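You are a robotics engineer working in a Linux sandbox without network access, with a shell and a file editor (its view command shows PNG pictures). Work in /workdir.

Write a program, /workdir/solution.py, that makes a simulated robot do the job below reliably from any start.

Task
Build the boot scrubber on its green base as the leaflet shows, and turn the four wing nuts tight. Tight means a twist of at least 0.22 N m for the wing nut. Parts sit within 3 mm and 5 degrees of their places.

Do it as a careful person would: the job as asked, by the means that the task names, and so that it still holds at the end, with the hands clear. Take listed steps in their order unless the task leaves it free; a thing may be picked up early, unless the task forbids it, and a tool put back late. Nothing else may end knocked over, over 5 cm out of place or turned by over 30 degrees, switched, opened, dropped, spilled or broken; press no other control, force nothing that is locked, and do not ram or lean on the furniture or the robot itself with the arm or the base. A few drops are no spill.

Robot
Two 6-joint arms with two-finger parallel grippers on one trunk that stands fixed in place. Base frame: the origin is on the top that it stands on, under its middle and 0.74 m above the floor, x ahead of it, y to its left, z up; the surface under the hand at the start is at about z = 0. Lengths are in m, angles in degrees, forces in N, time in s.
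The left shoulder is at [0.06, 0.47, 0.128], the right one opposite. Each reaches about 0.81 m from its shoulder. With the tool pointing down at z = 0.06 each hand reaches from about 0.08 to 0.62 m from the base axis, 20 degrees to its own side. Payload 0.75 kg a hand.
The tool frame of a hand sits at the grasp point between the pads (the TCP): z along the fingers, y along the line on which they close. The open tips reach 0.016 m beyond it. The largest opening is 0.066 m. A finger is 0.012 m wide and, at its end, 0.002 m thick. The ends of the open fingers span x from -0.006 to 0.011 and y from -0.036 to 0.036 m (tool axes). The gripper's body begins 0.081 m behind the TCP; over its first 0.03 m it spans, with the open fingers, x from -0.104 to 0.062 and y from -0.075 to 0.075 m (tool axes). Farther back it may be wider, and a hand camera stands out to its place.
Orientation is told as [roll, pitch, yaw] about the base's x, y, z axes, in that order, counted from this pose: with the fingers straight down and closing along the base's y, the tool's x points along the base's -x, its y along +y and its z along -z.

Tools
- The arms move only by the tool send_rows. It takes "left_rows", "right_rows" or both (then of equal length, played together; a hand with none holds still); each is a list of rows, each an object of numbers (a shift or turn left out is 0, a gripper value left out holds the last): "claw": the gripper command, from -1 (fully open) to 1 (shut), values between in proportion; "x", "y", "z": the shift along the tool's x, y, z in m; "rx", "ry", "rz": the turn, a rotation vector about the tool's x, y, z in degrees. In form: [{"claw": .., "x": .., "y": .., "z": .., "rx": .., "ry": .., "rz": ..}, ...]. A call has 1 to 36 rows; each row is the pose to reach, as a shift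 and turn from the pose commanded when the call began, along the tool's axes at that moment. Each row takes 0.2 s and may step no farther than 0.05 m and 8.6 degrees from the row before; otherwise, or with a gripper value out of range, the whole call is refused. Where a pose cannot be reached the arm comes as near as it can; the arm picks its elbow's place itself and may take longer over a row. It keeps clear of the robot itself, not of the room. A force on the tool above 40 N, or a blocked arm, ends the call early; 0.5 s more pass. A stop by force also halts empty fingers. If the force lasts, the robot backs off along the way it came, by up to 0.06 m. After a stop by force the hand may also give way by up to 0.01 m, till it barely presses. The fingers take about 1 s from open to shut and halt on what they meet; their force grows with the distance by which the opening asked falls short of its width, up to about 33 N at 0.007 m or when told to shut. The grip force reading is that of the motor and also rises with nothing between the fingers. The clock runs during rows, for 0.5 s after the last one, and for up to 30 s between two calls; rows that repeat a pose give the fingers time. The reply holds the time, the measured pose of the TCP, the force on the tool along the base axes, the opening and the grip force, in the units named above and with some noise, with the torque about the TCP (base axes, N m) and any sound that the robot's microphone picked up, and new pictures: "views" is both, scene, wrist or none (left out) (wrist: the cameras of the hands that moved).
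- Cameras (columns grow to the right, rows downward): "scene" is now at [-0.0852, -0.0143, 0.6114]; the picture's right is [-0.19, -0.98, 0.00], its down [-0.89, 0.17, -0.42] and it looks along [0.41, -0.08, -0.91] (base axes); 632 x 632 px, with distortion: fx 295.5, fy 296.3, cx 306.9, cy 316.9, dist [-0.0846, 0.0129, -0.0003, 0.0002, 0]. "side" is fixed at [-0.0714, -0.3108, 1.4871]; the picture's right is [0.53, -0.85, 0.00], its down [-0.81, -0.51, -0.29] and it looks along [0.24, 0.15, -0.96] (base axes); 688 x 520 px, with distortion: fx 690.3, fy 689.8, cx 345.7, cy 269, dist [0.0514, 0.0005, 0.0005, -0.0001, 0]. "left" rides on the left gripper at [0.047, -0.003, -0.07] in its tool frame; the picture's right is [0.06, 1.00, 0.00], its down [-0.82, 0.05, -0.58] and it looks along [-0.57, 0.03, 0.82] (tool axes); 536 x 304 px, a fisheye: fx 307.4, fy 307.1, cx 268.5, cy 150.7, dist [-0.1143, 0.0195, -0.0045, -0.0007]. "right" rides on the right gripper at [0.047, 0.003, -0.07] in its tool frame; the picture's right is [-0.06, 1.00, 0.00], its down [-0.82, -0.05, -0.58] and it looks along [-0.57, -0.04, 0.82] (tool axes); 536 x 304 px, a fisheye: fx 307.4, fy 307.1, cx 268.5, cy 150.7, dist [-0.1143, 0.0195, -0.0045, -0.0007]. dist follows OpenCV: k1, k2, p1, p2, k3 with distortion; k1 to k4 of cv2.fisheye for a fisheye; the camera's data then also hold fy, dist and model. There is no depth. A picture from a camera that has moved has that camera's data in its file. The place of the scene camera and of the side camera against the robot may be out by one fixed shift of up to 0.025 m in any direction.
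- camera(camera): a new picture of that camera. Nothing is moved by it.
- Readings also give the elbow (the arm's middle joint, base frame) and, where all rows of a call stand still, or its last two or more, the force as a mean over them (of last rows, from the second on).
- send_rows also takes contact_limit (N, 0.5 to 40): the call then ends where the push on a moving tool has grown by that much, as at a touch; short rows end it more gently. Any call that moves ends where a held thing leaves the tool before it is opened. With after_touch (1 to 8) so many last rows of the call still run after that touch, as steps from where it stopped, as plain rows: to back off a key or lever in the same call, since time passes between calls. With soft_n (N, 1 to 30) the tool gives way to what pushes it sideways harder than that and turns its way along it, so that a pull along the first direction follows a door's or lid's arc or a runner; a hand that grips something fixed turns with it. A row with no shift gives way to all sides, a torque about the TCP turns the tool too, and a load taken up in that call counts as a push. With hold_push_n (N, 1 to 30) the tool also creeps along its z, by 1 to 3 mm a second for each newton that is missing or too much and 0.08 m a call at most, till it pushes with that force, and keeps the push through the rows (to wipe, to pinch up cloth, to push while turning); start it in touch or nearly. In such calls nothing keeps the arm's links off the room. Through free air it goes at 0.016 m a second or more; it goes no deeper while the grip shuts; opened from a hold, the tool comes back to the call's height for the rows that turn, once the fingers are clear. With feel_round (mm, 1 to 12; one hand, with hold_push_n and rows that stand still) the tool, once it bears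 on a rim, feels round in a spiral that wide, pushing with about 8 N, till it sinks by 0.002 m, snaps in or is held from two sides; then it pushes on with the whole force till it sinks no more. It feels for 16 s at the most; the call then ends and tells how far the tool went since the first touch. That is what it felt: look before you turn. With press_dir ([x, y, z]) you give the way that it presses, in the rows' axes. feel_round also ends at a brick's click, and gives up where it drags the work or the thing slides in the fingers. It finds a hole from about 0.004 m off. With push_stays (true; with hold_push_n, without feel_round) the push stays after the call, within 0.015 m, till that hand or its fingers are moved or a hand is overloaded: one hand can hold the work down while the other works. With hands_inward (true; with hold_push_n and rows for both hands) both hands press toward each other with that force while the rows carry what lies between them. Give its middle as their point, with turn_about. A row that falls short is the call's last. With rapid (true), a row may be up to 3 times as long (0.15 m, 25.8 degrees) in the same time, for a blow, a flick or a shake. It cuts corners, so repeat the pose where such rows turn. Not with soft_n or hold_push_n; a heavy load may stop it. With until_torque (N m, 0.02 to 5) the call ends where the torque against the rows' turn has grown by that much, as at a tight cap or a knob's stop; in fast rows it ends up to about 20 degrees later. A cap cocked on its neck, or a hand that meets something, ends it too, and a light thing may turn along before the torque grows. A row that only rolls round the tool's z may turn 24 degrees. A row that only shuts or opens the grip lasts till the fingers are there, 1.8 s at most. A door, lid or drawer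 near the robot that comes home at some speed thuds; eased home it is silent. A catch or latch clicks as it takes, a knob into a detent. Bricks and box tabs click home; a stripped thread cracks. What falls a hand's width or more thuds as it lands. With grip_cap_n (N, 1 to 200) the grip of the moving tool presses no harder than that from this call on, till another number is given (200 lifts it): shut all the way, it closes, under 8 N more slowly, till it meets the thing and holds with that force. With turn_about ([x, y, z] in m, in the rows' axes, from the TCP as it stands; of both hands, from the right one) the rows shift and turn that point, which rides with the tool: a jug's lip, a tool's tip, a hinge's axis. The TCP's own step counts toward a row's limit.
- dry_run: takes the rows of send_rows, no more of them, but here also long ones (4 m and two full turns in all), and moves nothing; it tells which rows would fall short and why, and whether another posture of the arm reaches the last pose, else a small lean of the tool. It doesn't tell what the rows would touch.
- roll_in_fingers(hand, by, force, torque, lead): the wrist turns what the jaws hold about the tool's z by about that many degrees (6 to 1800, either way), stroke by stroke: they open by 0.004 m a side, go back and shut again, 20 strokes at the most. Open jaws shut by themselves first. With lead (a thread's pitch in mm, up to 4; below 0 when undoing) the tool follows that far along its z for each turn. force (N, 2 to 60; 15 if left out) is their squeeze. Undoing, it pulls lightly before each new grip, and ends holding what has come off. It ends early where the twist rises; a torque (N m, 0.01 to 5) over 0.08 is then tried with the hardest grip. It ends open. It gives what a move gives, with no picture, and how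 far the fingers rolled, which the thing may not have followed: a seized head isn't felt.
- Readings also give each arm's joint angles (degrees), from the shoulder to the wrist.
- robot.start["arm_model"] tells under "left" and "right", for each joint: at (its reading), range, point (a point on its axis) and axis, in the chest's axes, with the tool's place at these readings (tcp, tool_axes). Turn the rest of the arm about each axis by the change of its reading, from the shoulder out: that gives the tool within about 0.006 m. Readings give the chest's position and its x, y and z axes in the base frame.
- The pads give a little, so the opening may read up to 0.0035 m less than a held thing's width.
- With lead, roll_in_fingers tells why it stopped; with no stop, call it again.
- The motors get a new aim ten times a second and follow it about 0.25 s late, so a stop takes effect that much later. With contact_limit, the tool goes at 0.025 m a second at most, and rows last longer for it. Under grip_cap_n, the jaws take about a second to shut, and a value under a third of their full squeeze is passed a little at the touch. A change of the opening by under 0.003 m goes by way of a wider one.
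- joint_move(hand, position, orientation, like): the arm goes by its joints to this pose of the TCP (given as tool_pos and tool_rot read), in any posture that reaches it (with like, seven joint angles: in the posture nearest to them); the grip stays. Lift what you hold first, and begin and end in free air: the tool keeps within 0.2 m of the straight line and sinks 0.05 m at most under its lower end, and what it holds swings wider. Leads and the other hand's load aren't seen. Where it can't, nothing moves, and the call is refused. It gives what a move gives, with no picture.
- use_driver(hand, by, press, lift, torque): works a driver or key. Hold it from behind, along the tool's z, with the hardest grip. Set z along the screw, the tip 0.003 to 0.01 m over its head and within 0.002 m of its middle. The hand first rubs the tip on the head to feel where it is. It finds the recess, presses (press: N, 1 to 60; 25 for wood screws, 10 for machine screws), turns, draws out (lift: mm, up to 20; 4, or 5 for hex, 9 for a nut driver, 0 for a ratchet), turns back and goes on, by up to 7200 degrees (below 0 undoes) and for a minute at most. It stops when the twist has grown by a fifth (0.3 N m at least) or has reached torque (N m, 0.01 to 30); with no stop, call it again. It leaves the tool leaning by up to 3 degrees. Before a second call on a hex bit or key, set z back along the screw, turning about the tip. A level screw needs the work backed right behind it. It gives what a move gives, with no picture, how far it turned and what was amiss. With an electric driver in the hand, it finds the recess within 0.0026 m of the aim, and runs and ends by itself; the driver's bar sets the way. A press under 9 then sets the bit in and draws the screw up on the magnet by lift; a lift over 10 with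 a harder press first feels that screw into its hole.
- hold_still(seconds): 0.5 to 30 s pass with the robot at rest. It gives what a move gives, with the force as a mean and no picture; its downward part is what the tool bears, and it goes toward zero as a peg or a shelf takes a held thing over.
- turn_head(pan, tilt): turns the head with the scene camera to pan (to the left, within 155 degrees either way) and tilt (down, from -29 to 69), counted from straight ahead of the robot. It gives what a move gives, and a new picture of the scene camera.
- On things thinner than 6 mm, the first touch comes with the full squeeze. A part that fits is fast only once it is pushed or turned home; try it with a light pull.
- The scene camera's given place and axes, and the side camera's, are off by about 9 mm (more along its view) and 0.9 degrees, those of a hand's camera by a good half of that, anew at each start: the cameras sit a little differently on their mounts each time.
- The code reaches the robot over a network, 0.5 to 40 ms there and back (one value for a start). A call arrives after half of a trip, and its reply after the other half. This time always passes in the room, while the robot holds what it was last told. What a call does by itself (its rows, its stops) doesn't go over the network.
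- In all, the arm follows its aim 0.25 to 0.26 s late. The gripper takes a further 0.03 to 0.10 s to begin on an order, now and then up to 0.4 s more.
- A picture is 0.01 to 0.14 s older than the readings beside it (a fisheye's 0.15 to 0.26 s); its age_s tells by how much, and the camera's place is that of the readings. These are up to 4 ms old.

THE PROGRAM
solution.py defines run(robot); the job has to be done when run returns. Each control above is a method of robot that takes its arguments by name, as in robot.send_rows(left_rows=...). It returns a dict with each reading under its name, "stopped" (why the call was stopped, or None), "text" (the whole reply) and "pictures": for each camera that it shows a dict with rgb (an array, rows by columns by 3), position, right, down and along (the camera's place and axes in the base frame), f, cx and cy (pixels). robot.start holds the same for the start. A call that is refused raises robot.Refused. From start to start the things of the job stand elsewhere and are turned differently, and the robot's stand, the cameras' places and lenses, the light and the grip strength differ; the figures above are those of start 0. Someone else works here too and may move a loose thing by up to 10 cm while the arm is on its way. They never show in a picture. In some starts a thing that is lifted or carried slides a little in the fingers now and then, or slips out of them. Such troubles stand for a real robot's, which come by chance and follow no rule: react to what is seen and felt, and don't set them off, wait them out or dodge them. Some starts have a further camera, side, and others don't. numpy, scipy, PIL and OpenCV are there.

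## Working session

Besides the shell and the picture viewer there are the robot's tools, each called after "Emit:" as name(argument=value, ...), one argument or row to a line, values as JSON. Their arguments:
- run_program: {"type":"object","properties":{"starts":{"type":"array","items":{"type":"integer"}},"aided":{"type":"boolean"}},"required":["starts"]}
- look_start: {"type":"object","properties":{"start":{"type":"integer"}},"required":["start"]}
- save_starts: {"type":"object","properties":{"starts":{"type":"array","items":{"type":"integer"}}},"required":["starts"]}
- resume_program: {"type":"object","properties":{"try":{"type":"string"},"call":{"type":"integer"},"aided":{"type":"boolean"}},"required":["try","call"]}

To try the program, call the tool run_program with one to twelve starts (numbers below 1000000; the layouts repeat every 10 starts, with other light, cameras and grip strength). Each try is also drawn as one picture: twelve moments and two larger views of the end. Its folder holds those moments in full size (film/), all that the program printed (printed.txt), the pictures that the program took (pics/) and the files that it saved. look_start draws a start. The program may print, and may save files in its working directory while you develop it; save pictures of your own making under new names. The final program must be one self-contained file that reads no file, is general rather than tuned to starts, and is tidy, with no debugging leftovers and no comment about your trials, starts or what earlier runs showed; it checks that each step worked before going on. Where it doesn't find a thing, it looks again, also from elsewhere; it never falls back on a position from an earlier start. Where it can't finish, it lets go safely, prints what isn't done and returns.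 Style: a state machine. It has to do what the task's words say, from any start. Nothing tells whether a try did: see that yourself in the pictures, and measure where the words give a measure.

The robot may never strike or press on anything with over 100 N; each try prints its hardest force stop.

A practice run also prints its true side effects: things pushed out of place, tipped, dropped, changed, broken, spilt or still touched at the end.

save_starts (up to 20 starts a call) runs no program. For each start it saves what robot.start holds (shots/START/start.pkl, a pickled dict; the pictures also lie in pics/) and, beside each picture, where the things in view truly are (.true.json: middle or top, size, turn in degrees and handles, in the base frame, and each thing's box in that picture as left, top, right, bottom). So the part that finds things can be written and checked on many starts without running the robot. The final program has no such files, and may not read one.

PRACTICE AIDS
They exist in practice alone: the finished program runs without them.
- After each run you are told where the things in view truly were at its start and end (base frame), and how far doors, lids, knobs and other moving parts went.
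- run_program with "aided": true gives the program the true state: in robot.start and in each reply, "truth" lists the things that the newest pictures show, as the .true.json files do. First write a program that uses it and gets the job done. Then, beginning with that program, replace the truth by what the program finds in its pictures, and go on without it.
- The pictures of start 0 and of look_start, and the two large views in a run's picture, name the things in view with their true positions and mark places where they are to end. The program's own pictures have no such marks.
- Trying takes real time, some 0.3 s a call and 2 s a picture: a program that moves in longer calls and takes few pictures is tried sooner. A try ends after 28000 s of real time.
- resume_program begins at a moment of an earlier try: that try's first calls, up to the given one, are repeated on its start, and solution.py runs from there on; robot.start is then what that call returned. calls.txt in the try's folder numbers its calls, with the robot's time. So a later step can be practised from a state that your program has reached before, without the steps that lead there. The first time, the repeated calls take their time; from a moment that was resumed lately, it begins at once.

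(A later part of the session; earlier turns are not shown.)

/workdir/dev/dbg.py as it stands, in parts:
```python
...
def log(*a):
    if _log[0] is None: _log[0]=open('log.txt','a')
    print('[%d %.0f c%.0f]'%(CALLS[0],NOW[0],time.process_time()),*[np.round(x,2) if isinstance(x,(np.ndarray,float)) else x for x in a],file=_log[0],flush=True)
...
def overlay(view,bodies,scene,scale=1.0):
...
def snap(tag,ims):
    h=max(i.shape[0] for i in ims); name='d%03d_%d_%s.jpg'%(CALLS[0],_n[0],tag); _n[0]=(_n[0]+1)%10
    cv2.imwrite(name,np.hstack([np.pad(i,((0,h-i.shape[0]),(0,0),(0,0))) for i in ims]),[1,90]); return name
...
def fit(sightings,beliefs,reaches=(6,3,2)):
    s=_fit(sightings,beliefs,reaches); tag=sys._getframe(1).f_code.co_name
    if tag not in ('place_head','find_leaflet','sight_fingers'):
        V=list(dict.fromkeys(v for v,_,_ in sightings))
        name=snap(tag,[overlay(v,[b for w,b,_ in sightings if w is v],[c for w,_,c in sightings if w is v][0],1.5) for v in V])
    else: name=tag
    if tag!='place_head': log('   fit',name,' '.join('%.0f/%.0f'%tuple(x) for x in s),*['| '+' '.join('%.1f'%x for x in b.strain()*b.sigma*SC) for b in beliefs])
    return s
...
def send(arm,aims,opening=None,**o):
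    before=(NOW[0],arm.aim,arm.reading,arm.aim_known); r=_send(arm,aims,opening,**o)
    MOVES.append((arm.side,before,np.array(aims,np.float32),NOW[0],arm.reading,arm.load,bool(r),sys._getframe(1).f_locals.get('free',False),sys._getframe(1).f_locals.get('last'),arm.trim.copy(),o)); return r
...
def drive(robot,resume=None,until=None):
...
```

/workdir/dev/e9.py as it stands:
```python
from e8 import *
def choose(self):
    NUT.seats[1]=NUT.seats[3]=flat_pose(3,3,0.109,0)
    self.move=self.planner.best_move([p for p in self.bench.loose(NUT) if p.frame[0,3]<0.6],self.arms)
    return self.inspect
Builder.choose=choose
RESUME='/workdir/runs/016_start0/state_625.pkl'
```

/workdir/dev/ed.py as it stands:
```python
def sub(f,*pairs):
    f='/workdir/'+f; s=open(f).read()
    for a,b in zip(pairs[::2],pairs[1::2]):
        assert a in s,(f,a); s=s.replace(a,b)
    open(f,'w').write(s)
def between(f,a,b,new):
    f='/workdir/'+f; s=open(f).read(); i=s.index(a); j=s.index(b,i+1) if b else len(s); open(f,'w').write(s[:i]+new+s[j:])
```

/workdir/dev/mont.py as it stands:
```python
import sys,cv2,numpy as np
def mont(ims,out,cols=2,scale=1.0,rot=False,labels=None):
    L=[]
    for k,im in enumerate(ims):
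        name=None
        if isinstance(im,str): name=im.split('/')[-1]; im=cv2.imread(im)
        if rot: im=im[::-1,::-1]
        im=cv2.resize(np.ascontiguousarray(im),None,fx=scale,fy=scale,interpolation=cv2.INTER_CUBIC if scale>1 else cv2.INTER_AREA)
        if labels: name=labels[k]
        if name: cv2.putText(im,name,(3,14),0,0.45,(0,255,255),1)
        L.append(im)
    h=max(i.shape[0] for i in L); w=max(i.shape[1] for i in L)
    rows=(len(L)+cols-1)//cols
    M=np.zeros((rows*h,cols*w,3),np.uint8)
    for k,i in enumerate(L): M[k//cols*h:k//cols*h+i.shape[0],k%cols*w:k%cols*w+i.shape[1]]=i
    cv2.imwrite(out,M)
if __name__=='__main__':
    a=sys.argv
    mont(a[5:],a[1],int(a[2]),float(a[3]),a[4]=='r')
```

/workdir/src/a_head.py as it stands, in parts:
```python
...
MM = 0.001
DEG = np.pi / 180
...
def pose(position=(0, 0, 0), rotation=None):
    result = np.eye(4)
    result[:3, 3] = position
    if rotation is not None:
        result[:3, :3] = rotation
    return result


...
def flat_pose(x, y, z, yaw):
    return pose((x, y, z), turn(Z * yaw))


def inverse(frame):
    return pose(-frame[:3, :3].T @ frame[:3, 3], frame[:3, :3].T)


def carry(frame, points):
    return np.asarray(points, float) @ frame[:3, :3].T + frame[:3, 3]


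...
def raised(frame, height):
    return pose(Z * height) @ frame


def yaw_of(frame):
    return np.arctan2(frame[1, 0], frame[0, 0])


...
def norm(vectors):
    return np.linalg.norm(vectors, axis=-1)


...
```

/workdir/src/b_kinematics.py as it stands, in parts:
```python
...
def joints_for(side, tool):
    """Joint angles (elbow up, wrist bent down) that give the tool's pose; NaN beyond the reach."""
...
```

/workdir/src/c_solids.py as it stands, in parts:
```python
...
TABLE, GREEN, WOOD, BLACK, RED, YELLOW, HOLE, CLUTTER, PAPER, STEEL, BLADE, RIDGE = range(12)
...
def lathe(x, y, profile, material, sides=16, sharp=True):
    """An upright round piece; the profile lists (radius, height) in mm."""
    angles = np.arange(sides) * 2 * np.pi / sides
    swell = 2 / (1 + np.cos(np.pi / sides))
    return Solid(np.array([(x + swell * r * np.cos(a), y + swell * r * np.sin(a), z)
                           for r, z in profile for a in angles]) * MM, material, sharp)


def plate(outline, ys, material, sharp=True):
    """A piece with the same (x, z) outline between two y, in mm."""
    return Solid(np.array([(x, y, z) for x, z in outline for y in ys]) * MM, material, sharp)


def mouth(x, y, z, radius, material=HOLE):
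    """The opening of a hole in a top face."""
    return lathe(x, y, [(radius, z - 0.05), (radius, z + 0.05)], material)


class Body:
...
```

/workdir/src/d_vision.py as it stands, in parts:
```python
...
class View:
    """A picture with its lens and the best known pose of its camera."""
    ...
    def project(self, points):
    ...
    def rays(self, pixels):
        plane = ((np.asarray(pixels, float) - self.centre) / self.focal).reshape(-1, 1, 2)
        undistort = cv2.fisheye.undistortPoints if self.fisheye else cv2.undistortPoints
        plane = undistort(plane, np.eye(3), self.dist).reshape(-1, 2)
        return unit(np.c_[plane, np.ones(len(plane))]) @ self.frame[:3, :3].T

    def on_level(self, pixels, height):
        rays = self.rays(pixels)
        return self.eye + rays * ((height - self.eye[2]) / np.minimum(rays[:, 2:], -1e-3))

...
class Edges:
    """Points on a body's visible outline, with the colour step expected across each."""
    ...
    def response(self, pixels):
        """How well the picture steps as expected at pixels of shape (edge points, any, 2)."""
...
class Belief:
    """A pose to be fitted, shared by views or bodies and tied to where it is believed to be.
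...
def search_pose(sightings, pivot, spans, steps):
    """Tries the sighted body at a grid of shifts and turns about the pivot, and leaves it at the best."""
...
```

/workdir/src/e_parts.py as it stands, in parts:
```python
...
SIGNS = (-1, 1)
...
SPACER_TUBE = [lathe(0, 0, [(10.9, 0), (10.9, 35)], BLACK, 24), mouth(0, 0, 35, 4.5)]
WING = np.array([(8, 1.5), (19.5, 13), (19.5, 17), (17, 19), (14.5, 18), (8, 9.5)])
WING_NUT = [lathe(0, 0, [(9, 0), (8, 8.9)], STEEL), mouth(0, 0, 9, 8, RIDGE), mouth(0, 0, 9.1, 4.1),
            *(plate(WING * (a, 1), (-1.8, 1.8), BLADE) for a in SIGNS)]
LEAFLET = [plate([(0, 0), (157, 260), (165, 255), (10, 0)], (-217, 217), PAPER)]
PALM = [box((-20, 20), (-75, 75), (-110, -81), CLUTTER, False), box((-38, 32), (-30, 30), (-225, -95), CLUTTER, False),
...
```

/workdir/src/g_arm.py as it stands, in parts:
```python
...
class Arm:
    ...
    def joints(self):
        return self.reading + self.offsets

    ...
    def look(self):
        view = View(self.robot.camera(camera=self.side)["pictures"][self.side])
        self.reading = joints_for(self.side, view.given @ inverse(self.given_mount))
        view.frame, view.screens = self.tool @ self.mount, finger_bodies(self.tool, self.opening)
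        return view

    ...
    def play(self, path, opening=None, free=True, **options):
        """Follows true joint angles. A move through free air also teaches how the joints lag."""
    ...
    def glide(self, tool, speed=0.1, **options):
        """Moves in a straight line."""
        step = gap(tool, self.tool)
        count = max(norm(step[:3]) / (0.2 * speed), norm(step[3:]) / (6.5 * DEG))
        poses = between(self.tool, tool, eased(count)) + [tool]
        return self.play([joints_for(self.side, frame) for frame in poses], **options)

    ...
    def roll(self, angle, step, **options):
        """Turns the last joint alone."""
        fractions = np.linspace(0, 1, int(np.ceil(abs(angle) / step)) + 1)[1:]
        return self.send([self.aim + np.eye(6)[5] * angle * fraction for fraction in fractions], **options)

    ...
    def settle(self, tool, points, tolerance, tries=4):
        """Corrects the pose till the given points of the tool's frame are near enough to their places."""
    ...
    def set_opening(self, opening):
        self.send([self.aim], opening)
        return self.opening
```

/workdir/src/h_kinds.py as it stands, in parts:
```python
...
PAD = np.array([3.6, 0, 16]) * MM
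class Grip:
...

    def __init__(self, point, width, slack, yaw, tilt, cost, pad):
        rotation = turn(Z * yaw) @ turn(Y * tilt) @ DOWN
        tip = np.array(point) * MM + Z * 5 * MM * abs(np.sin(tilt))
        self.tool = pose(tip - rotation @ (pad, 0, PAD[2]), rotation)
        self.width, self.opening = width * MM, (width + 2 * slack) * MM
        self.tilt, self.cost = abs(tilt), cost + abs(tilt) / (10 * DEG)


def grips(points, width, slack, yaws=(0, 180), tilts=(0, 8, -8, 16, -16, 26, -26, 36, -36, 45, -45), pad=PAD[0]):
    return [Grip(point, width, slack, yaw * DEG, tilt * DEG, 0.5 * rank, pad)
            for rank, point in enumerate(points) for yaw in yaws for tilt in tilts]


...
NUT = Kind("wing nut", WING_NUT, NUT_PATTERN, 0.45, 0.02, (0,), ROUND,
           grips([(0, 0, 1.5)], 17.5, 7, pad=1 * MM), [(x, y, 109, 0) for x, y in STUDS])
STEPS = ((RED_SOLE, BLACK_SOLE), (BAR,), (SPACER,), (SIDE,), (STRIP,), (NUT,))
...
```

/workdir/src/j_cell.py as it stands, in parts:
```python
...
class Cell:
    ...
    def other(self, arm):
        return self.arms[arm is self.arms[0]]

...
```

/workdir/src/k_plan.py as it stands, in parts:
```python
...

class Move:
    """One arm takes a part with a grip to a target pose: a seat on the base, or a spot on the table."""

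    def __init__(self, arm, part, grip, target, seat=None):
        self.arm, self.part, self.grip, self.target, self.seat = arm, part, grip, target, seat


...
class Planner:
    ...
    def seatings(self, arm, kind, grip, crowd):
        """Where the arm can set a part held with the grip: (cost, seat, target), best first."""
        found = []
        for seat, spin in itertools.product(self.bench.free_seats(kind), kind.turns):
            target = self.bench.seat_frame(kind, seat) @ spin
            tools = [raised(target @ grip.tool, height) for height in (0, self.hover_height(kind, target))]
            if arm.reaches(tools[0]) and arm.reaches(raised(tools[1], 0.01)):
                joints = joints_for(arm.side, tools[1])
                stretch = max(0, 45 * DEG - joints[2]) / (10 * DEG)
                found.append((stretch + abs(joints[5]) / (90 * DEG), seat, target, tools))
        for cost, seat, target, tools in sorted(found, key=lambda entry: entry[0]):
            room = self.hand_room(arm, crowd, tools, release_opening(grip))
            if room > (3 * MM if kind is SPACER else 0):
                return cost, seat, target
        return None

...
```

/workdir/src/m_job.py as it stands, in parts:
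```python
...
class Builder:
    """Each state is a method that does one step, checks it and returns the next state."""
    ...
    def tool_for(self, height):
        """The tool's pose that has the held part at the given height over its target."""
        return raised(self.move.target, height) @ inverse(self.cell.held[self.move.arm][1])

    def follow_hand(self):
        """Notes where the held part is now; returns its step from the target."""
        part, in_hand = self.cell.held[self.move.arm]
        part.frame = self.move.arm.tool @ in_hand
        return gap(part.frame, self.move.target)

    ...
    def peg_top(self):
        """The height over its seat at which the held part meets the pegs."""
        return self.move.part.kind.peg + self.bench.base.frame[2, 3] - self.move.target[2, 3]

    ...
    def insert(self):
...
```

View /workdir/v/a.jpg

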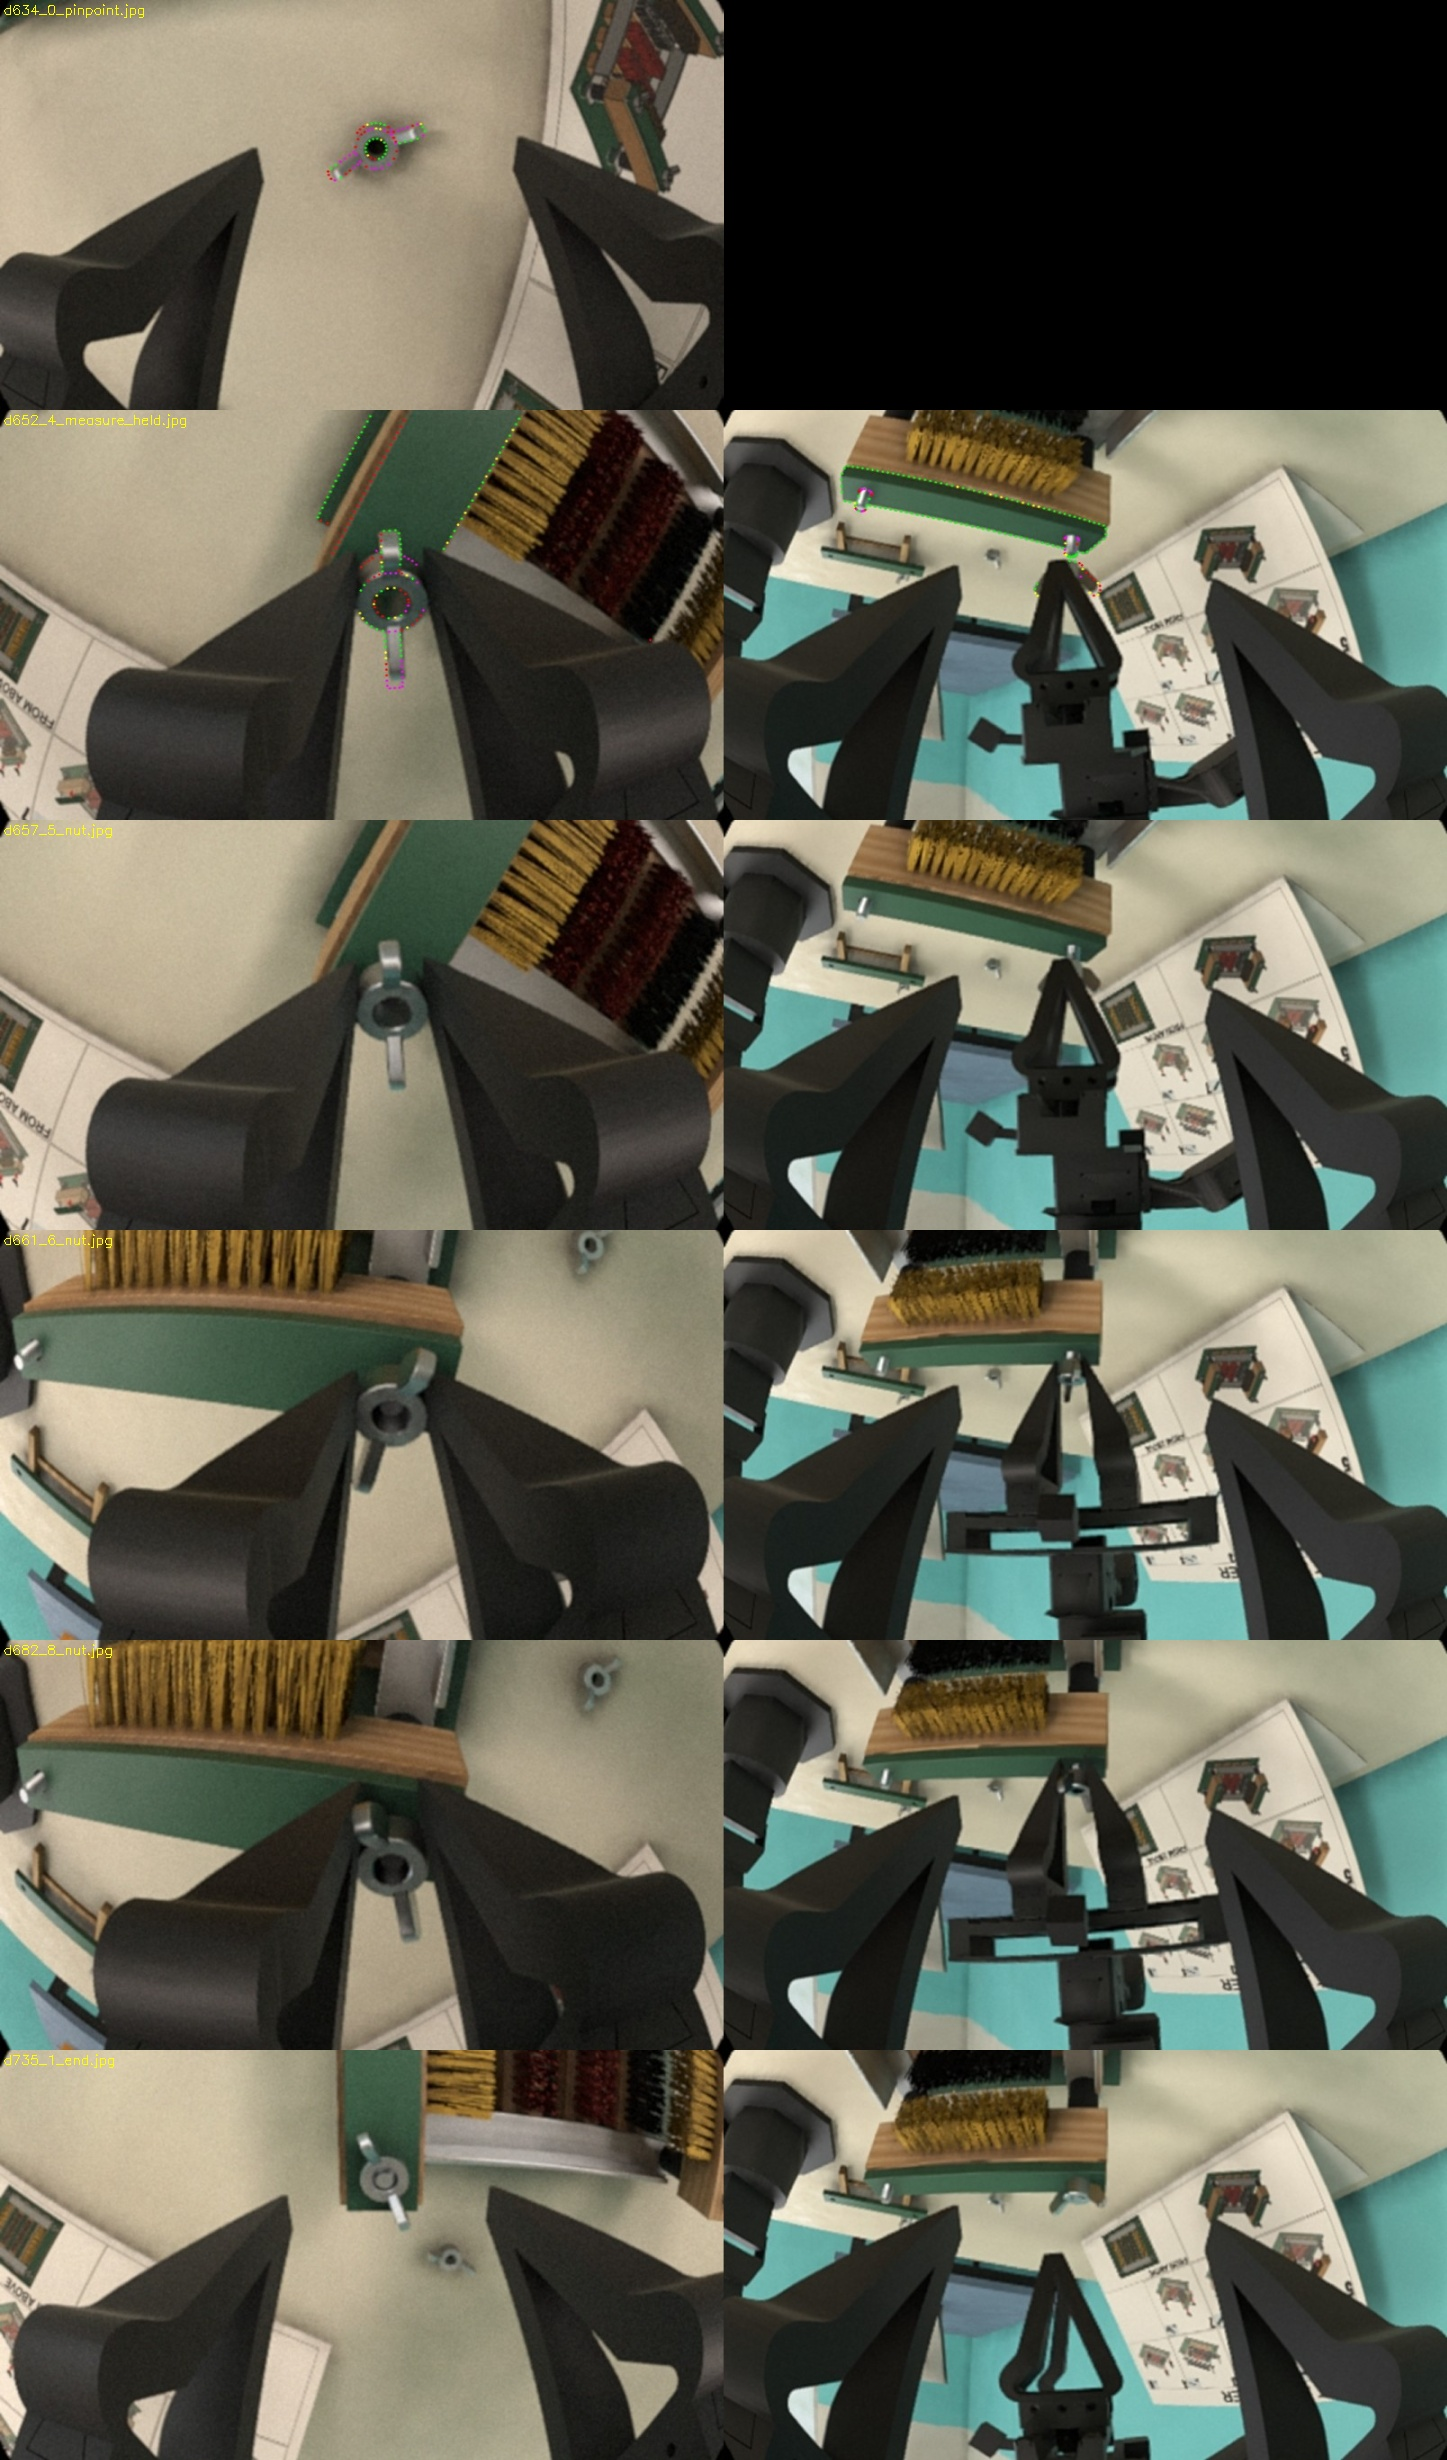

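```bash
cd /workdir/runs/017_start0; python3 - <<'E'
import json,glob,cv2,numpy as np,sys
for t in json.load(open('/workdir/shots/0/pics/000_scene.true.json')):
    if isinstance(t,dict) and ('nut' in t['name'] or 'strip' in t['name']): print(t)
f=sorted(glob.glob('pics/*.png')); print(f[-26:])
E
```

```text
['pics/686_left.png', 'pics/688_left.png', 'pics/689_right.png', 'pics/696_right.png', 'pics/698_right.png', 'pics/709_right.png', 'pics/710_left.png', 'pics/713_right.png', 'pics/714_left.png', 'pics/718_right.png', 'pics/719_left.png', 'pics/722_right.png', 'pics/723_left.png', 'pics/730_right.png', 'pics/731_left.png', 'pics/744_right.png', 'pics/745_left.png', 'pics/782_right.png', 'pics/783_left.png', 'pics/794_right.png', 'pics/795_left.png', 'pics/798_right.png', 'pics/799_left.png']
```

```bash
cd /workdir/runs/017_start0; python3 - <<'E'
import json,glob,cv2,numpy as np,sys
print(str(json.load(open('/workdir/shots/0/pics/000_scene.true.json')))[-700:])
sys.path.insert(0,'/workdir/dev'); from mont import mont
L=[]
for f,(x,y),r in [('696_right',(278,110),50),('698_right',(290,130),50),('709_right',(290,140),70),('718_right',(290,140),70),('798_right',(285,95),50),('799_left',(262,108),30),('710_left',(260,118),30),('719_left',(260,108),30)]:
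    im=cv2.imread('pics/%s.png'%f)[y-r:y+r,x-r:x+r]
    L.append(cv2.resize((255*(im/255.)**0.7).astype(np.uint8),(400,400),interpolation=cv2.INTER_CUBIC))
mont(L,'/workdir/v/a.jpg',4)
E
```

```text
[355, 204, 365, 218]}, {'name': 'spacer tube', 'centre': [0.394, -0.607, 0.018], 'size': [0.023, 0.023, 0.035], 'yaw': 157.0, 'tilt': 0, 'foot_top_z': [0.0, 0.035], 'box': [484, 210, 499, 225]}, {'name': 'spacer tube', 'centre': [0.416, -0.373, 0.018], 'size': [0.023, 0.023, 0.035], 'yaw': -97.0, 'tilt': 0, 'foot_top_z': [0.0, 0.035], 'box': [404, 213, 417, 227]}, {'name': 'wing nut', 'centre': [0.274, -0.673, 0.01], 'size': [0.039, 0.018, 0.019], 'yaw': 61.0, 'tilt': 0, 'foot_top_z': [0.0, 0.019], 'box': [525, 247, 540, 256]}, {'name': 'wing nut', 'centre': [0.44, -0.166, 0.01], 'size': [0.039, 0.018, 0.019], 'yaw': 98.0, 'tilt': 0, 'foot_top_z': [0.0, 0.019], 'box': [327, 222, 340, 231]}]}
```

View /workdir/v/a.jpg

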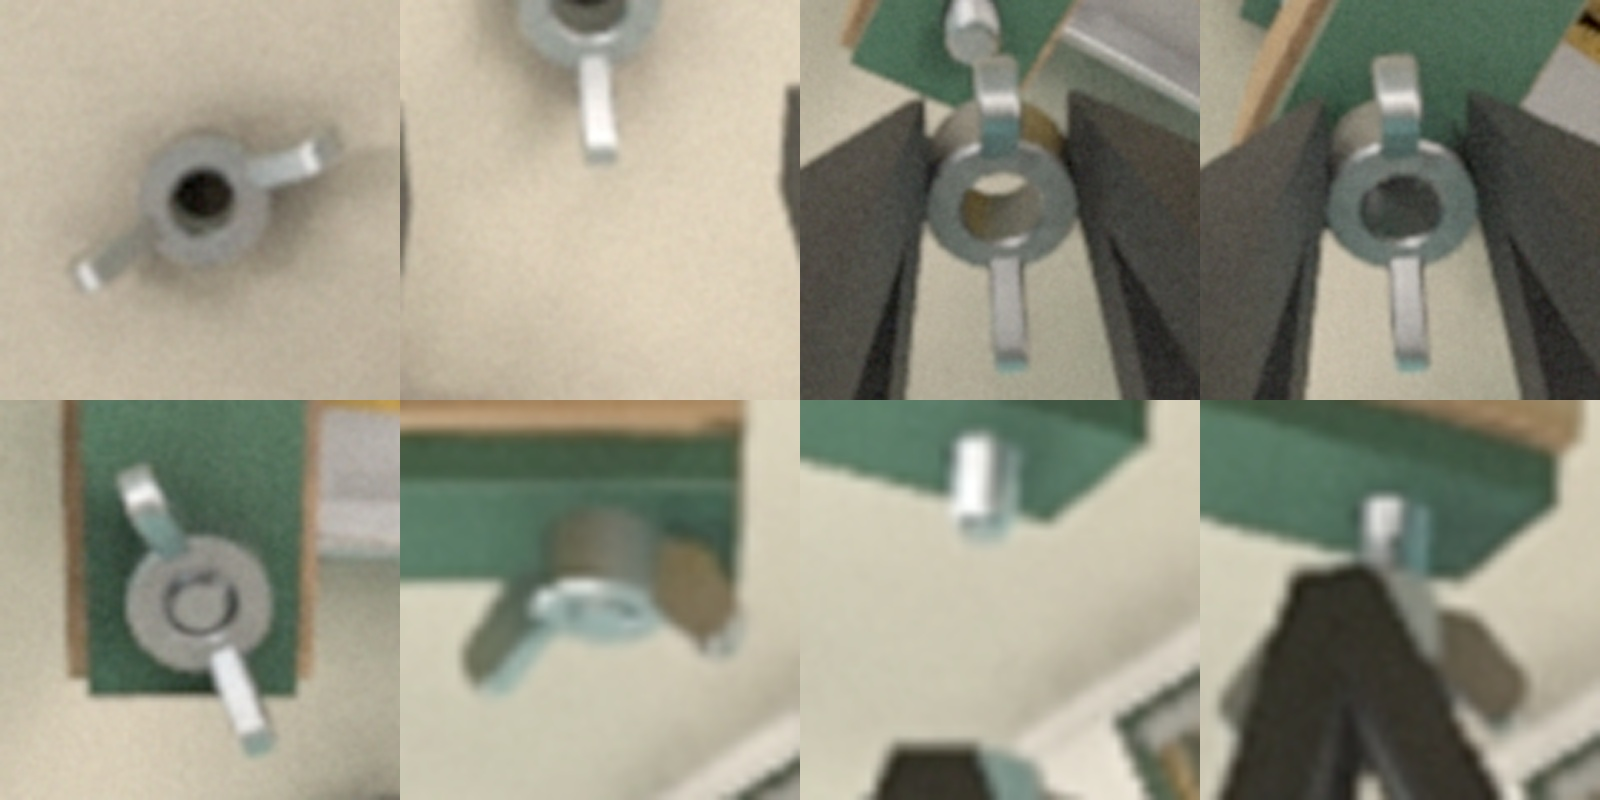

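```bash
cd /workdir/dev; cat lib.py | tail -18; cat > t23.py <<'E'
from lib import *
from mont import mont
import json
from scipy.optimize import minimize
R='/workdir/runs/017_start0/'
S=pickle.load(open(R+'state_628.pkl','rb'))
def pic(n):
    d=json.load(open(R+'pics/%s.json'%n)); d['rgb']=cv2.imread(R+'pics/%s.png'%n)[...,::-1]; return d
first={s:View(pic(n)) for s,n in (('left','688_left'),('right','689_right'))}
M=pickle.load(open(R+'moves.pkl','rb'))
def nut(p):
    r0,r1,h,hole,t=p[:5]; W=np.array([(8,p[5]),(p[6],p[7]),(19.5,p[8]),(p[9],19),(p[10],p[11]),(8,p[12])])
    return [lathe(0,0,[(r0,0),(r1,h-0.1)],STEEL),mouth(0,0,h,r1,RIDGE),mouth(0,0,h+0.1,hole),*(plate(W*(a,1),(-t,t),BLADE) for a in SIGNS)]
def mk(n,px,dist,yaw_px,up):
    v=View(pic(n)); c=v.eye+v.rays([px])[0]*dist; w=v.on_level([yaw_px],c[2]+0.006)[0]-c
    return v,flat_pose(*(c-Z*0.012),np.arctan2(w[1],w[0]))
V=[mk('696_right',(278.5,110),0.17,(305,99),0),mk('709_right',(290.5,142),0.102,(293,195),0),mk('718_right',(290.5,142),0.102,(293,195),0),mk('798_right',(285,96),0.15,(298,128),0),mk('799_left',(262,109),0.31,(278,112),0)]
p=np.array([9,8.8,12,4.6,1.7,3,15,6,15,17,13,17.5,11.5])
B=[Body(nut(p),f) for v,f in V]
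def score(p):
    s=0; sol=nut(p)
    for (v,_),b in zip(V,B):
        b.solids=sol; e=Edges(v,b,[b],2,1.6); s+=e.weight@np.minimum(e.response(e.pixels[:,None])[:,0],25)/e.weight.sum()
    return s
for it in range(4):
    for (v,_),b in zip(V,B):
        b.solids=nut(p); 
        if it==0: search_pose([(v,b,[b])],b.frame,(.003,.003,.003,0,0,20*DEG),(.0006,.0006,.001,1,1,4*DEG))
        print(fit([(v,b,[b])],[Belief([b],(.01,.01,.01),np.array([4,4,10])*DEG)],(4,3,2)).round(),end=' ')
    best=score(p)
    for step in (1,0.5,0.25):
        for i in range(1,len(p)):
            for d in (-step,step):
                q=p.copy(); q[i]+=d*(0.4 if i in(1,3,4) else 1); s=score(q)
                if s>best: best,p=s,q
    print(round(best,1),p)
L=[]
for (v,_),b in zip(V,B):
    b.solids=nut(p); c=v.project(b.frame[:3,3]+Z*.01).astype(int); r=int(0.026*307/norm(v.eye-b.frame[:3,3])); k=200/r
    im=cv2.resize(np.ascontiguousarray(v.rgb[c[1]-r:c[1]+r,c[0]-r:c[0]+r,::-1]),(400,400),interpolation=cv2.INTER_CUBIC)
    for q in Edges(v,b,[b],1,1.6).pixels: cv2.circle(im,tuple(((q-c+r+0.5)*k-0.5).round().astype(int)),1,(0,0,255),-1)
    L.append(im)
mont(L,'/workdir/v/a.jpg',3)
E
python3 t23.py
```

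```text
from mont import mont
def draw(view,bodies,scene,scale=2,reach=2,crop=None,gamma=1.0):
    im=np.clip((view.rgb[...,::-1]/255)**gamma*255,0,255).astype(np.uint8)
    im=cv2.resize(im,None,fx=scale,fy=scale,interpolation=cv2.INTER_CUBIC)
    for b in bodies:
        e=Edges(view,b,scene)
        if not len(e.points): continue
        off,tr=e.search(reach)
        for p,o,t in zip(e.pixels,off,tr):
            c=(0,255,0) if t>0.25 and abs(o)<0.5 else (0,255,255) if t>0.25 and abs(o)<1 else (0,0,255) if t>0.25 else (255,0,255)
            q=(p+0.5)*scale-0.5
            cv2.circle(im,(int(q[0]*8),int(q[1]*8)),8,c,-1,cv2.LINE_AA,3)
    if crop is not None:
        x0,y0,x1,y1=[max(0,int(c*scale)) for c in crop]; im=im[y0:y1,x0:x1]
    return im
R0=np.diag([-1.,1,-1])
def tool(r,side): return pose(r[side+'_tool_pos'],Rotation.from_euler('xyz',r[side+'_tool_rot'],degrees=True).as_matrix()@R0)
PAL=np.array([(200,200,200),(0,160,0),(60,140,220),(0,0,0),(0,0,255),(0,255,255),(80,80,80),(255,0,255),(255,255,255),(255,120,0),(255,120,0),(255,120,0)],np.uint8)
[[34. 60.]] [[69. 96.]] [[71. 97.]] [[54. 71.]] [[22. 35.]] 69.6 [ 9.    8.8  12.    4.5   1.7   2.25 16.    5.25 14.75 18.5  12.25 17.75 11.5 ]
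[[36. 63.]] [[73. 99.]] [[73. 99.]] [[55. 73.]] [[25. 36.]] 69.8 [ 9.    8.8  12.    4.5   1.8   2.25 16.    5.25 14.75 18.5  12.25 17.75 11.5 ]
[[38. 65.]] [[72. 98.]] [[71. 99.]] [[56. 75.]] [[26. 36.]] 69.7 [ 9.    8.8  12.    4.5   1.8   2.25 16.    5.25 14.75 18.5  12.25 17.75 11.5 ]
[[38. 64.]] [[72. 98.]] [[72. 99.]] [[57. 75.]] [[25. 37.]] 69.8 [ 9.    8.8  12.    4.5   1.8   2.   16.    5.25 14.75 18.5  12.25 17.75 11.5 ]
```

View /workdir/v/a.jpg

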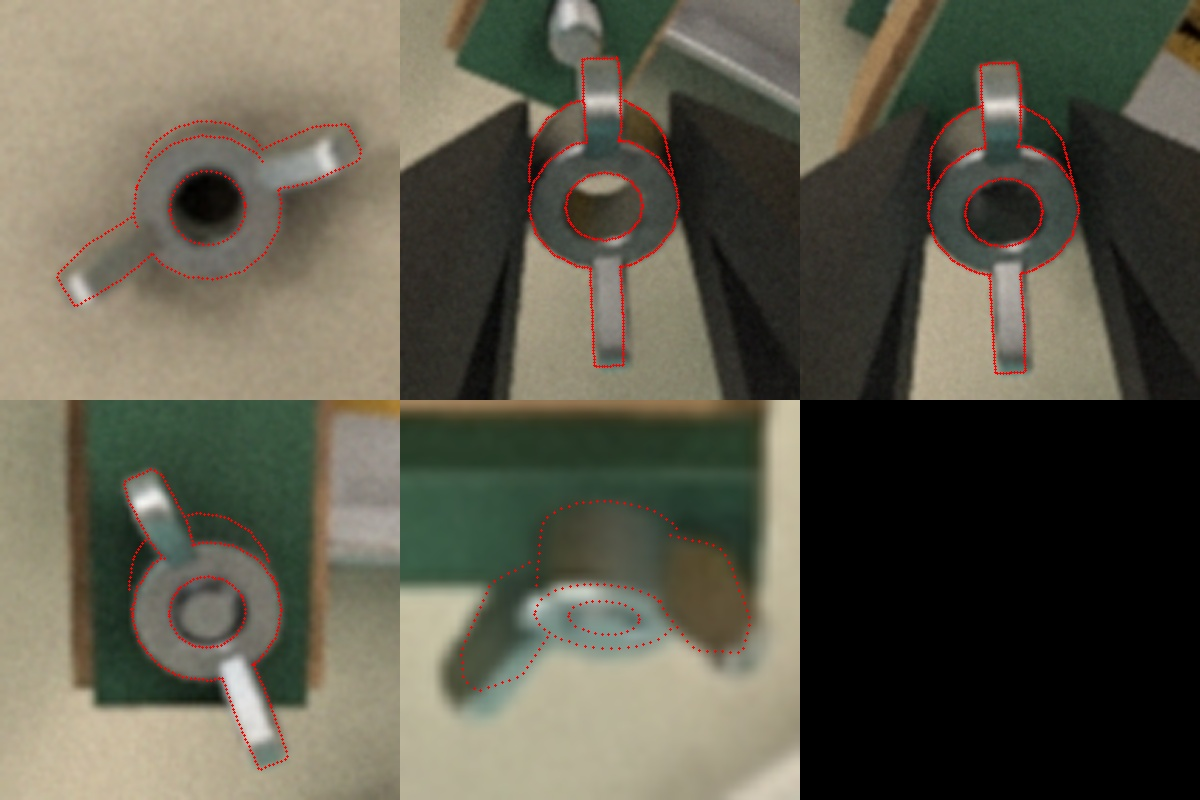

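```bash
cd /workdir/dev; python3 - <<'E'
from ed import *
between('src/e_parts.py','WING = np.array','LEAFLET =','''WING = np.array([(8, 2), (15, 5.5), (19.5, 14), (19.3, 17), (17.3, 19), (13.5, 17.7), (8, 11.5)])
WING_NUT = [lathe(0, 0, [(8.8, 0), (8.5, 11.9)], STEEL), mouth(0, 0, 12, 8.5, RIDGE), mouth(0, 0, 12.1, 4.4),
            *(plate(WING * (a, 1), (-1.8, 1.8), BLADE) for a in SIGNS)]
''')
sub('src/h_kinds.py','grips([(0, 0, 1.5)], 17.5, 7, pad=1 * MM)','grips([(0, 0, 3)], 17.5, 7)',', pad=PAD[0]):','):',', 0.5 * rank, pad)',', 0.5 * rank)','tilt, cost, pad):','tilt, cost):','rotation @ (pad, 0, PAD[2])','rotation @ PAD')
sub('src/k_plan.py','''                found.append((stretch + abs(joints[5]) / (90 * DEG), seat, target, tools))''','''                twist = joints[5] - arm.offsets[5] - (FIRST_TWIST if kind is NUT else 0)
                found.append((stretch + abs(twist) / (90 * DEG), seat, target, tools))''','class Move:','FIRST_TWIST = -135 * DEG\n\n\nclass Move:')
E
cat > e8.py <<'E'
from dbg import *
PITCH=1.25*MM
def screw(self):
    arm,part,target=self.move.arm,self.move.part,self.move.target; other=self.cell.other(arm); top=self.peg_top()
    def note(tag):
        r=arm.reply; log(tag,'pad',((carry(arm.tool,PAD)-target[:3,3])*1e3).round(1),'twist %.1f'%(arm.reading[5]/DEG),'lag %.1f'%((arm.aim[5]-arm.reading[5])/DEG),'T',r[arm.side+'_wrist_torque'][2],'F',r[arm.side+'_wrist_force'],'o %.1f'%(arm.opening*1e3))
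    def pic(tag):
        v=other.look()
        for t in TRUTH.get('now',[]):
            if t['centre'][2]>0.1: log('      truth',t['name'],t['centre'],t['yaw'],t['tilt'])
        if tag: snap(tag,[overlay(arm.look(),[],[],1.5),overlay(v,[],[],1.5)])
    axis=pose(target[:3,3])
    def about(tool,angle,drop): return axis@flat_pose(0,0,-drop,-angle)@inverse(axis)@tool
    def sweep(tool,angle,drop,step,**o):
        n=int(np.ceil(abs(angle)/step)); return arm.play([joints_for(arm.side,about(tool,angle*f,drop*f)) for f in np.linspace(0,1,n+1)[1:]],free=False,**o)
    T=self.tool_for(top-0.003); arm.glide(T,0.008,free=False); note('down'); pic('nut')
    sweep(T,270*DEG,0.001,7.5*DEG); note('first'); pic('nut')
    T=about(T,270*DEG,0.001); arm.glide(raised(T,0.008),0.01,free=False); note('pull'); pic('')
    arm.glide(raised(T,0.002),0.01,free=False); note('relax')
    self.follow_hand(); z=top-0.002
    def holding(yaw,z): return flat_pose(*target[:2,3],target[2,3]+z,yaw)@self.move.grip.tool
    yaw=yaw_of(part.frame)
    for k in range(24):
        arm.set_opening(0.054); sweep(holding(yaw,z),-np.pi,0,20*DEG,rapid=True); yaw+=np.pi
        arm.settle(holding(yaw,z),PAD[None],1*MM,2); note('  open'); arm.set_opening(0)
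        if k<9:
            s=sweep(holding(yaw,z),np.pi,PITCH/2,7.5*DEG,until_torque=0.2)
        else:
            s=sweep(holding(yaw,z),np.pi,PITCH/2,5*DEG,until_torque=0.15)
        note('stroke %d'%k); pic('nut' if k in(0,5) else ''); yaw-=np.pi; z=max(z-PITCH/2,0.0005)
        if s: break
    for k in range(14):
        arm.roll(4*DEG,1*DEG); arm.send([arm.aim]*3); note('step %d'%k); pic('')
    pic('tight')
    arm.set_opening(0.05); note('opened'); arm.glide(raised(arm.tool,0.05)); pic('end')
    return None
Builder.screw=screw
def run(robot): drive(robot,RESUME)
RESUME=None
E
python3 mk.py dbg.py e8.py e9.py
```

```text
(no output)
```

Emit:
resume_program(
  try="016_start0",
  call=625,
  aided=true,
)

```text
start 0: the program ran to its end; ended at 1566 s after 148 calls; force stops 0; side effects: none; picture: runs/018_start0/film.png
truly, at the start (base frame, m): black sole brush middle [0.486, -0.126, 0.023], turned 177.0 degrees; red sole brush middle [0.396, 0.086, 0.023], turned -38.0 degrees; red sole brush middle [0.234, 0.274, 0.023], turned -96.0 degrees; black sole brush middle [0.109, 0.128, 0.023], turned -109.0 degrees; scraper bar middle [0.256, 0.362, 0.016], turned 6.0 degrees; yellow side brush middle [0.295, -0.352, 0.02], turned -97.0 degrees; cover strip middle [0.222, -0.554, 0.018], turned -91.0 degrees; scraper bar middle [0.512, 0.106, 0.016], turned -90.0 degrees; yellow side brush middle [0.292, -0.454, 0.02], turned -85.0 degrees; cover strip middle [0.221, -0.612, 0.018], turned -91.0 degrees; spacer tube middle [0.577, -0.102, 0.018], turned -14.0 degrees; spacer tube middle [0.473, -0.248, 0.018], turned -33.0 degrees; spacer tube middle [0.394, -0.607, 0.018], turned 157.0 degrees; spacer tube middle [0.416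, -0.373, 0.018], turned -97.0 degrees; wing nut middle [0.274, -0.673, 0.01], turned 61.0 degrees; wing nut middle [0.44, -0.166, 0.01], turned 98.0 degrees
truly, at the end (base frame, m): black sole brush middle [0.315, -0.22, 0.032], turned 90.0 degrees; red sole brush middle [0.314, -0.128, 0.032], turned -90.0 degrees; red sole brush middle [0.315, -0.173, 0.032], turned 90.0 degrees; black sole brush middle [0.315, -0.081, 0.032], turned 90.0 degrees; scraper bar middle [0.246, -0.15, 0.041], turned -90.0 degrees; yellow side brush middle [0.315, -0.248, 0.084], turned 90.0 degrees; cover strip middle [0.314, -0.263, 0.108], turned -90.0 degrees; scraper bar middle [0.383, -0.15, 0.041], turned 90.0 degrees; yellow side brush middle [0.315, -0.052, 0.084], turned -90.0 degrees; cover strip middle [0.221, -0.612, 0.018], turned -91.0 degrees; spacer tube middle [0.382, -0.262, 0.047], turned -35.0 degrees; spacer tube middle [0.247, -0.038, 0.047], turned -95.0 degrees; spacer tube middle [0.246, -0.262, 0.047], turned -86.0 degrees; wing nut middle [0.274, -0.673, 0.01], turned 61.0 degrees; wing nut middle [0.44, -0.166, 0.01], turned 98.0 degrees; wing nut middle [0.392, -0.534, 0.01], turned 136.0 degrees
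```

```bash
cd /workdir/runs/018_start0; cut -c1-170 log.txt | grep -v "glide\|  open pad" | cut -d' ' -f1,4- | sed 's/truth cover strip/S/; s/truth wing nut/N/' | awk '/^\[[0-9]+ +[SN] /{ $1=""; printf "%s", $0; next} {printf "\n%s", $0}' | cut -c1-230 | tail -62
```

```text
[625 adjust 0.82 [ 315.61 -149.2     2.26] -0.33
[628 == choose
[628 == inspect right wing nut seat 0 tilt 0 [ 247. -261.]
[634    fit d634_0_pinpoint.jpg 45/68 | -0.0 -0.6 -0.1 0.0 0.0 3.2
[634 == grasp right wing nut seat 0 tilt 0 [ 247. -261.]
[636    agree 0.01 grasp
[642 == bring
[646 == align
[648    fit d648_1_measure_held.jpg 10/13 101/102 | -0.6 -0.3 -0.9 0.0 -0.1 -0.1
[648    fit d648_2_measure_held.jpg 28/93 15/22 2/6 41/49 10/13 101/102 | 0.3 -1.1 0.3 0.1 0.0 -0.0 | 0.2 0.0 -0.2 -0.0 1.2 0.0 | -0.0 -0.0 -0.2 -0.0 0.0 -0.0
[648   held 0.36 True from target [-2.8  0.1 42.3 -0.1  5.   0. ] in hand [-0.1  1.1 -1.9  0.   4.7 -0. ]
[652    fit d652_3_measure_held.jpg 11/13 101/102 | -0.6 -0.4 -0.8 0.0 -0.1 -0.0
[652    fit d652_4_measure_held.jpg 24/91 10/20 1/2 39/41 11/13 101/102 | -0.3 -1.1 0.3 0.0 0.0 -0.1 | 0.2 0.3 0.0 0.1 2.0 -0.0 | -0.0 -0.0 -0.2 -0.0 0.0 -0.0
[652   held 0.30 True from target [-0.8  0.1 22.6  0.1 -2.1  0. ] in hand [-0.1  1.9 -1.6  0.1  2.7 -0.1]
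[652 == insert
[654 == screw
[655 down pad [ 0.1  0.1 11.5] twist -125.0 lag 0.4 T 0.05 F [1.7, 2.8, 2.2] o 15.4 S [0.315, -0.263, 0.108] -90.0 0
[658 first pad [ 1.1 -0.5  9.9] twist 139.3 lag 0.5 T 0.09 F [0.0, -0.4, 3.2] o 15.4 S [0.315, -0.263, 0.108] -90.0 0
[661 pull pad [ 0.2 -0.5 10.6] twist 139.7 lag 0.1 T 0.02 F [2.3, 2.6, -20.8] o 15.4 S [0.314, -0.263, 0.108] -90.0 0
[663 relax pad [ 0.2 -0.5 10.5] twist 139.3 lag 0.1 T -0.07 F [-4.3, -2.4, -6.8] o 15.4
[667 stroke 0 pad [ 0.1  0.8 11.7] twist 141.0 lag 0.6 T 0.1 F [2.8, 2.9, -0.4] o 15.4 S [0.314, -0.263, 0.108] -90.0 0
[673 stroke 1 pad [ 0.3  1.7 11.7] twist 141.0 lag 0.6 T 0.11 F [2.8, 2.7, -0.4] o 15.4 S [0.314, -0.263, 0.108] -90.0 0
[678 stroke 2 pad [ 0.2  0.9 10.4] twist 140.8 lag 0.7 T 0.11 F [4.5, 5.2, 0.5] o 15.4 S [0.314, -0.263, 0.108] -90.0 0
[684 stroke 3 pad [ 0.4  1.5 10. ] twist 141.1 lag 0.4 T 0.09 F [5.2, 4.1, 0.0] o 15.4 S [0.314, -0.263, 0.108] -90.0 0
[691 stroke 4 pad [ 0.1  1.7 10.7] twist 140.8 lag 0.8 T 0.09 F [1.8, 2.5, 2.2] o 15.4 S [0.314, -0.263, 0.108] -90.0 0
[696 stroke 5 pad [0.3 0.8 9.4] twist 140.7 lag 0.9 T 0.11 F [4.2, 5.1, 1.0] o 15.4 S [0.314, -0.263, 0.108] -90.0 0
[702 stroke 6 pad [0.2 1.6 8.5] twist 141.1 lag 0.5 T 0.06 F [3.4, 2.9, 2.1] o 15.4 S [0.314, -0.263, 0.108] -90.0 0
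[709 stroke 7 pad [ 0.4 -2.1  8.7] twist 140.9 lag 0.5 T 0.1 F [0.6, -0.1, 4.3] o 15.4 S [0.314, -0.263, 0.108] -90.0 0
[714 stroke 8 pad [0.2 1.4 7.8] twist 140.8 lag 0.6 T 0.11 F [1.4, 2.1, 2.6] o 15.4 S [0.314, -0.263, 0.108] -90.0 0
[719 stroke 9 pad [0.3 0.1 7.2] twist 140.5 lag 0.9 T 0.1 F [0.4, 0.9, 2.8] o 15.4 S [0.314, -0.263, 0.108] -90.0 0
[724 !! send_rows stopped in row 23 (right hand): the torque grew by the amount asked; the commanded pose is {} []
[724 stroke 10 pad [-0.1  0.5  6.4] twist 69.6 lag -0.0 T -0.18 F [-0.7, -0.2, 0.4] o 15.4 S [0.314, -0.263, 0.108] -90.0 0
[727 step 0 pad [0.  0.6 6.3] twist 72.3 lag 1.3 T 0.13 F [-0.8, -0.5, 2.3] o 15.4 S [0.314, -0.263, 0.108] -90.0 0
[730 step 1 pad [-0.1  0.6  6.4] twist 76.5 lag 1.1 T 0.18 F [0.0, -0.2, -0.9] o 15.4 S [0.314, -0.263, 0.108] -90.0 0
[733 step 2 pad [0.  0.6 6.3] twist 80.4 lag 1.2 T 0.19 F [1.8, 0.4, 2.6] o 15.4 S [0.314, -0.263, 0.108] -90.0 0
[736 step 3 pad [0.  0.7 6.3] twist 84.4 lag 1.2 T 0.25 F [2.1, 2.6, 0.4] o 15.4 S [0.314, -0.263, 0.108] -90.0 0
[739 step 4 pad [0.2 0.7 6.3] twist 88.1 lag 1.5 T 0.21 F [0.0, -1.6, 0.3] o 15.7 S [0.314, -0.263, 0.108] -90.0 0
[742 step 5 pad [0.1 0.7 6.4] twist 92.5 lag 1.1 T 0.18 F [-1.5, -1.9, -1.0] o 16.0 S [0.314, -0.263, 0.108] -90.0 0
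[745 step 6 pad [0.2 0.7 6.4] twist 96.2 lag 1.5 T 0.25 F [0.0, -0.5, 2.9] o 16.0 S [0.314, -0.263, 0.108] -90.0 0
[748 step 7 pad [-0.1  1.   6.4] twist 100.5 lag 1.1 T 0.29 F [-1.1, -2.8, 3.6] o 16.3 S [0.314, -0.263, 0.108] -90.0 0
[751 step 8 pad [-0.1  1.   6.4] twist 104.3 lag 1.3 T 0.36 F [-1.0, -2.2, 2.4] o 16.3 S [0.314, -0.263, 0.108] -90.0 0
[754 step 9 pad [-0.1  1.2  6.4] twist 108.1 lag 1.6 T 0.41 F [-2.6, -1.6, 1.9] o 16.6 S [0.314, -0.263, 0.108] -90.0 0
[757 step 10 pad [-0.1  1.2  6.4] twist 111.9 lag 1.7 T 0.48 F [-0.7, -1.3, 5.0] o 16.6 S [0.314, -0.263, 0.108] -90.0 0
[760 step 11 pad [-0.   1.3  6.2] twist 116.0 lag 1.7 T 0.57 F [-1.5, -2.9, 4.0] o 16.6 S [0.314, -0.263, 0.108] -90.0 0
[763 step 12 pad [-0.   1.3  6.2] twist 119.6 lag 2.0 T 0.6 F [-4.3, -5.2, 2.8] o 16.6 S [0.314, -0.263, 0.108] -90.0 0
[766 step 13 pad [0.  1.4 6.2] twist 123.7 lag 1.9 T 0.7 F [-1.6, -2.2, 3.8] o 16.6 S [0.314, -0.263, 0.108] -90.0 0 S [0.314, -0.263, 0.108] -90.0 0
[770 opened pad [1.7 3.  6.2] twist 124.7 lag 0.9 T 0.05 F [-0.5, -1.0, 0.5] o 49.6 S [0.314, -0.263, 0.108] -90.0 0
[773 real 556
```

```bash
cd /workdir/runs/018_start0; python3 ../../dev/mont.py /workdir/v/a.jpg 1 0.9 3 d636_* d652_4* d*_tight.jpg d*_end.jpg 2>/dev/null || python3 ../../dev/mont.py /workdir/v/a.jpg 1 0.9 3 d652_4* d*_tight.jpg d*_end.jpg
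```

```text
(no output)
```

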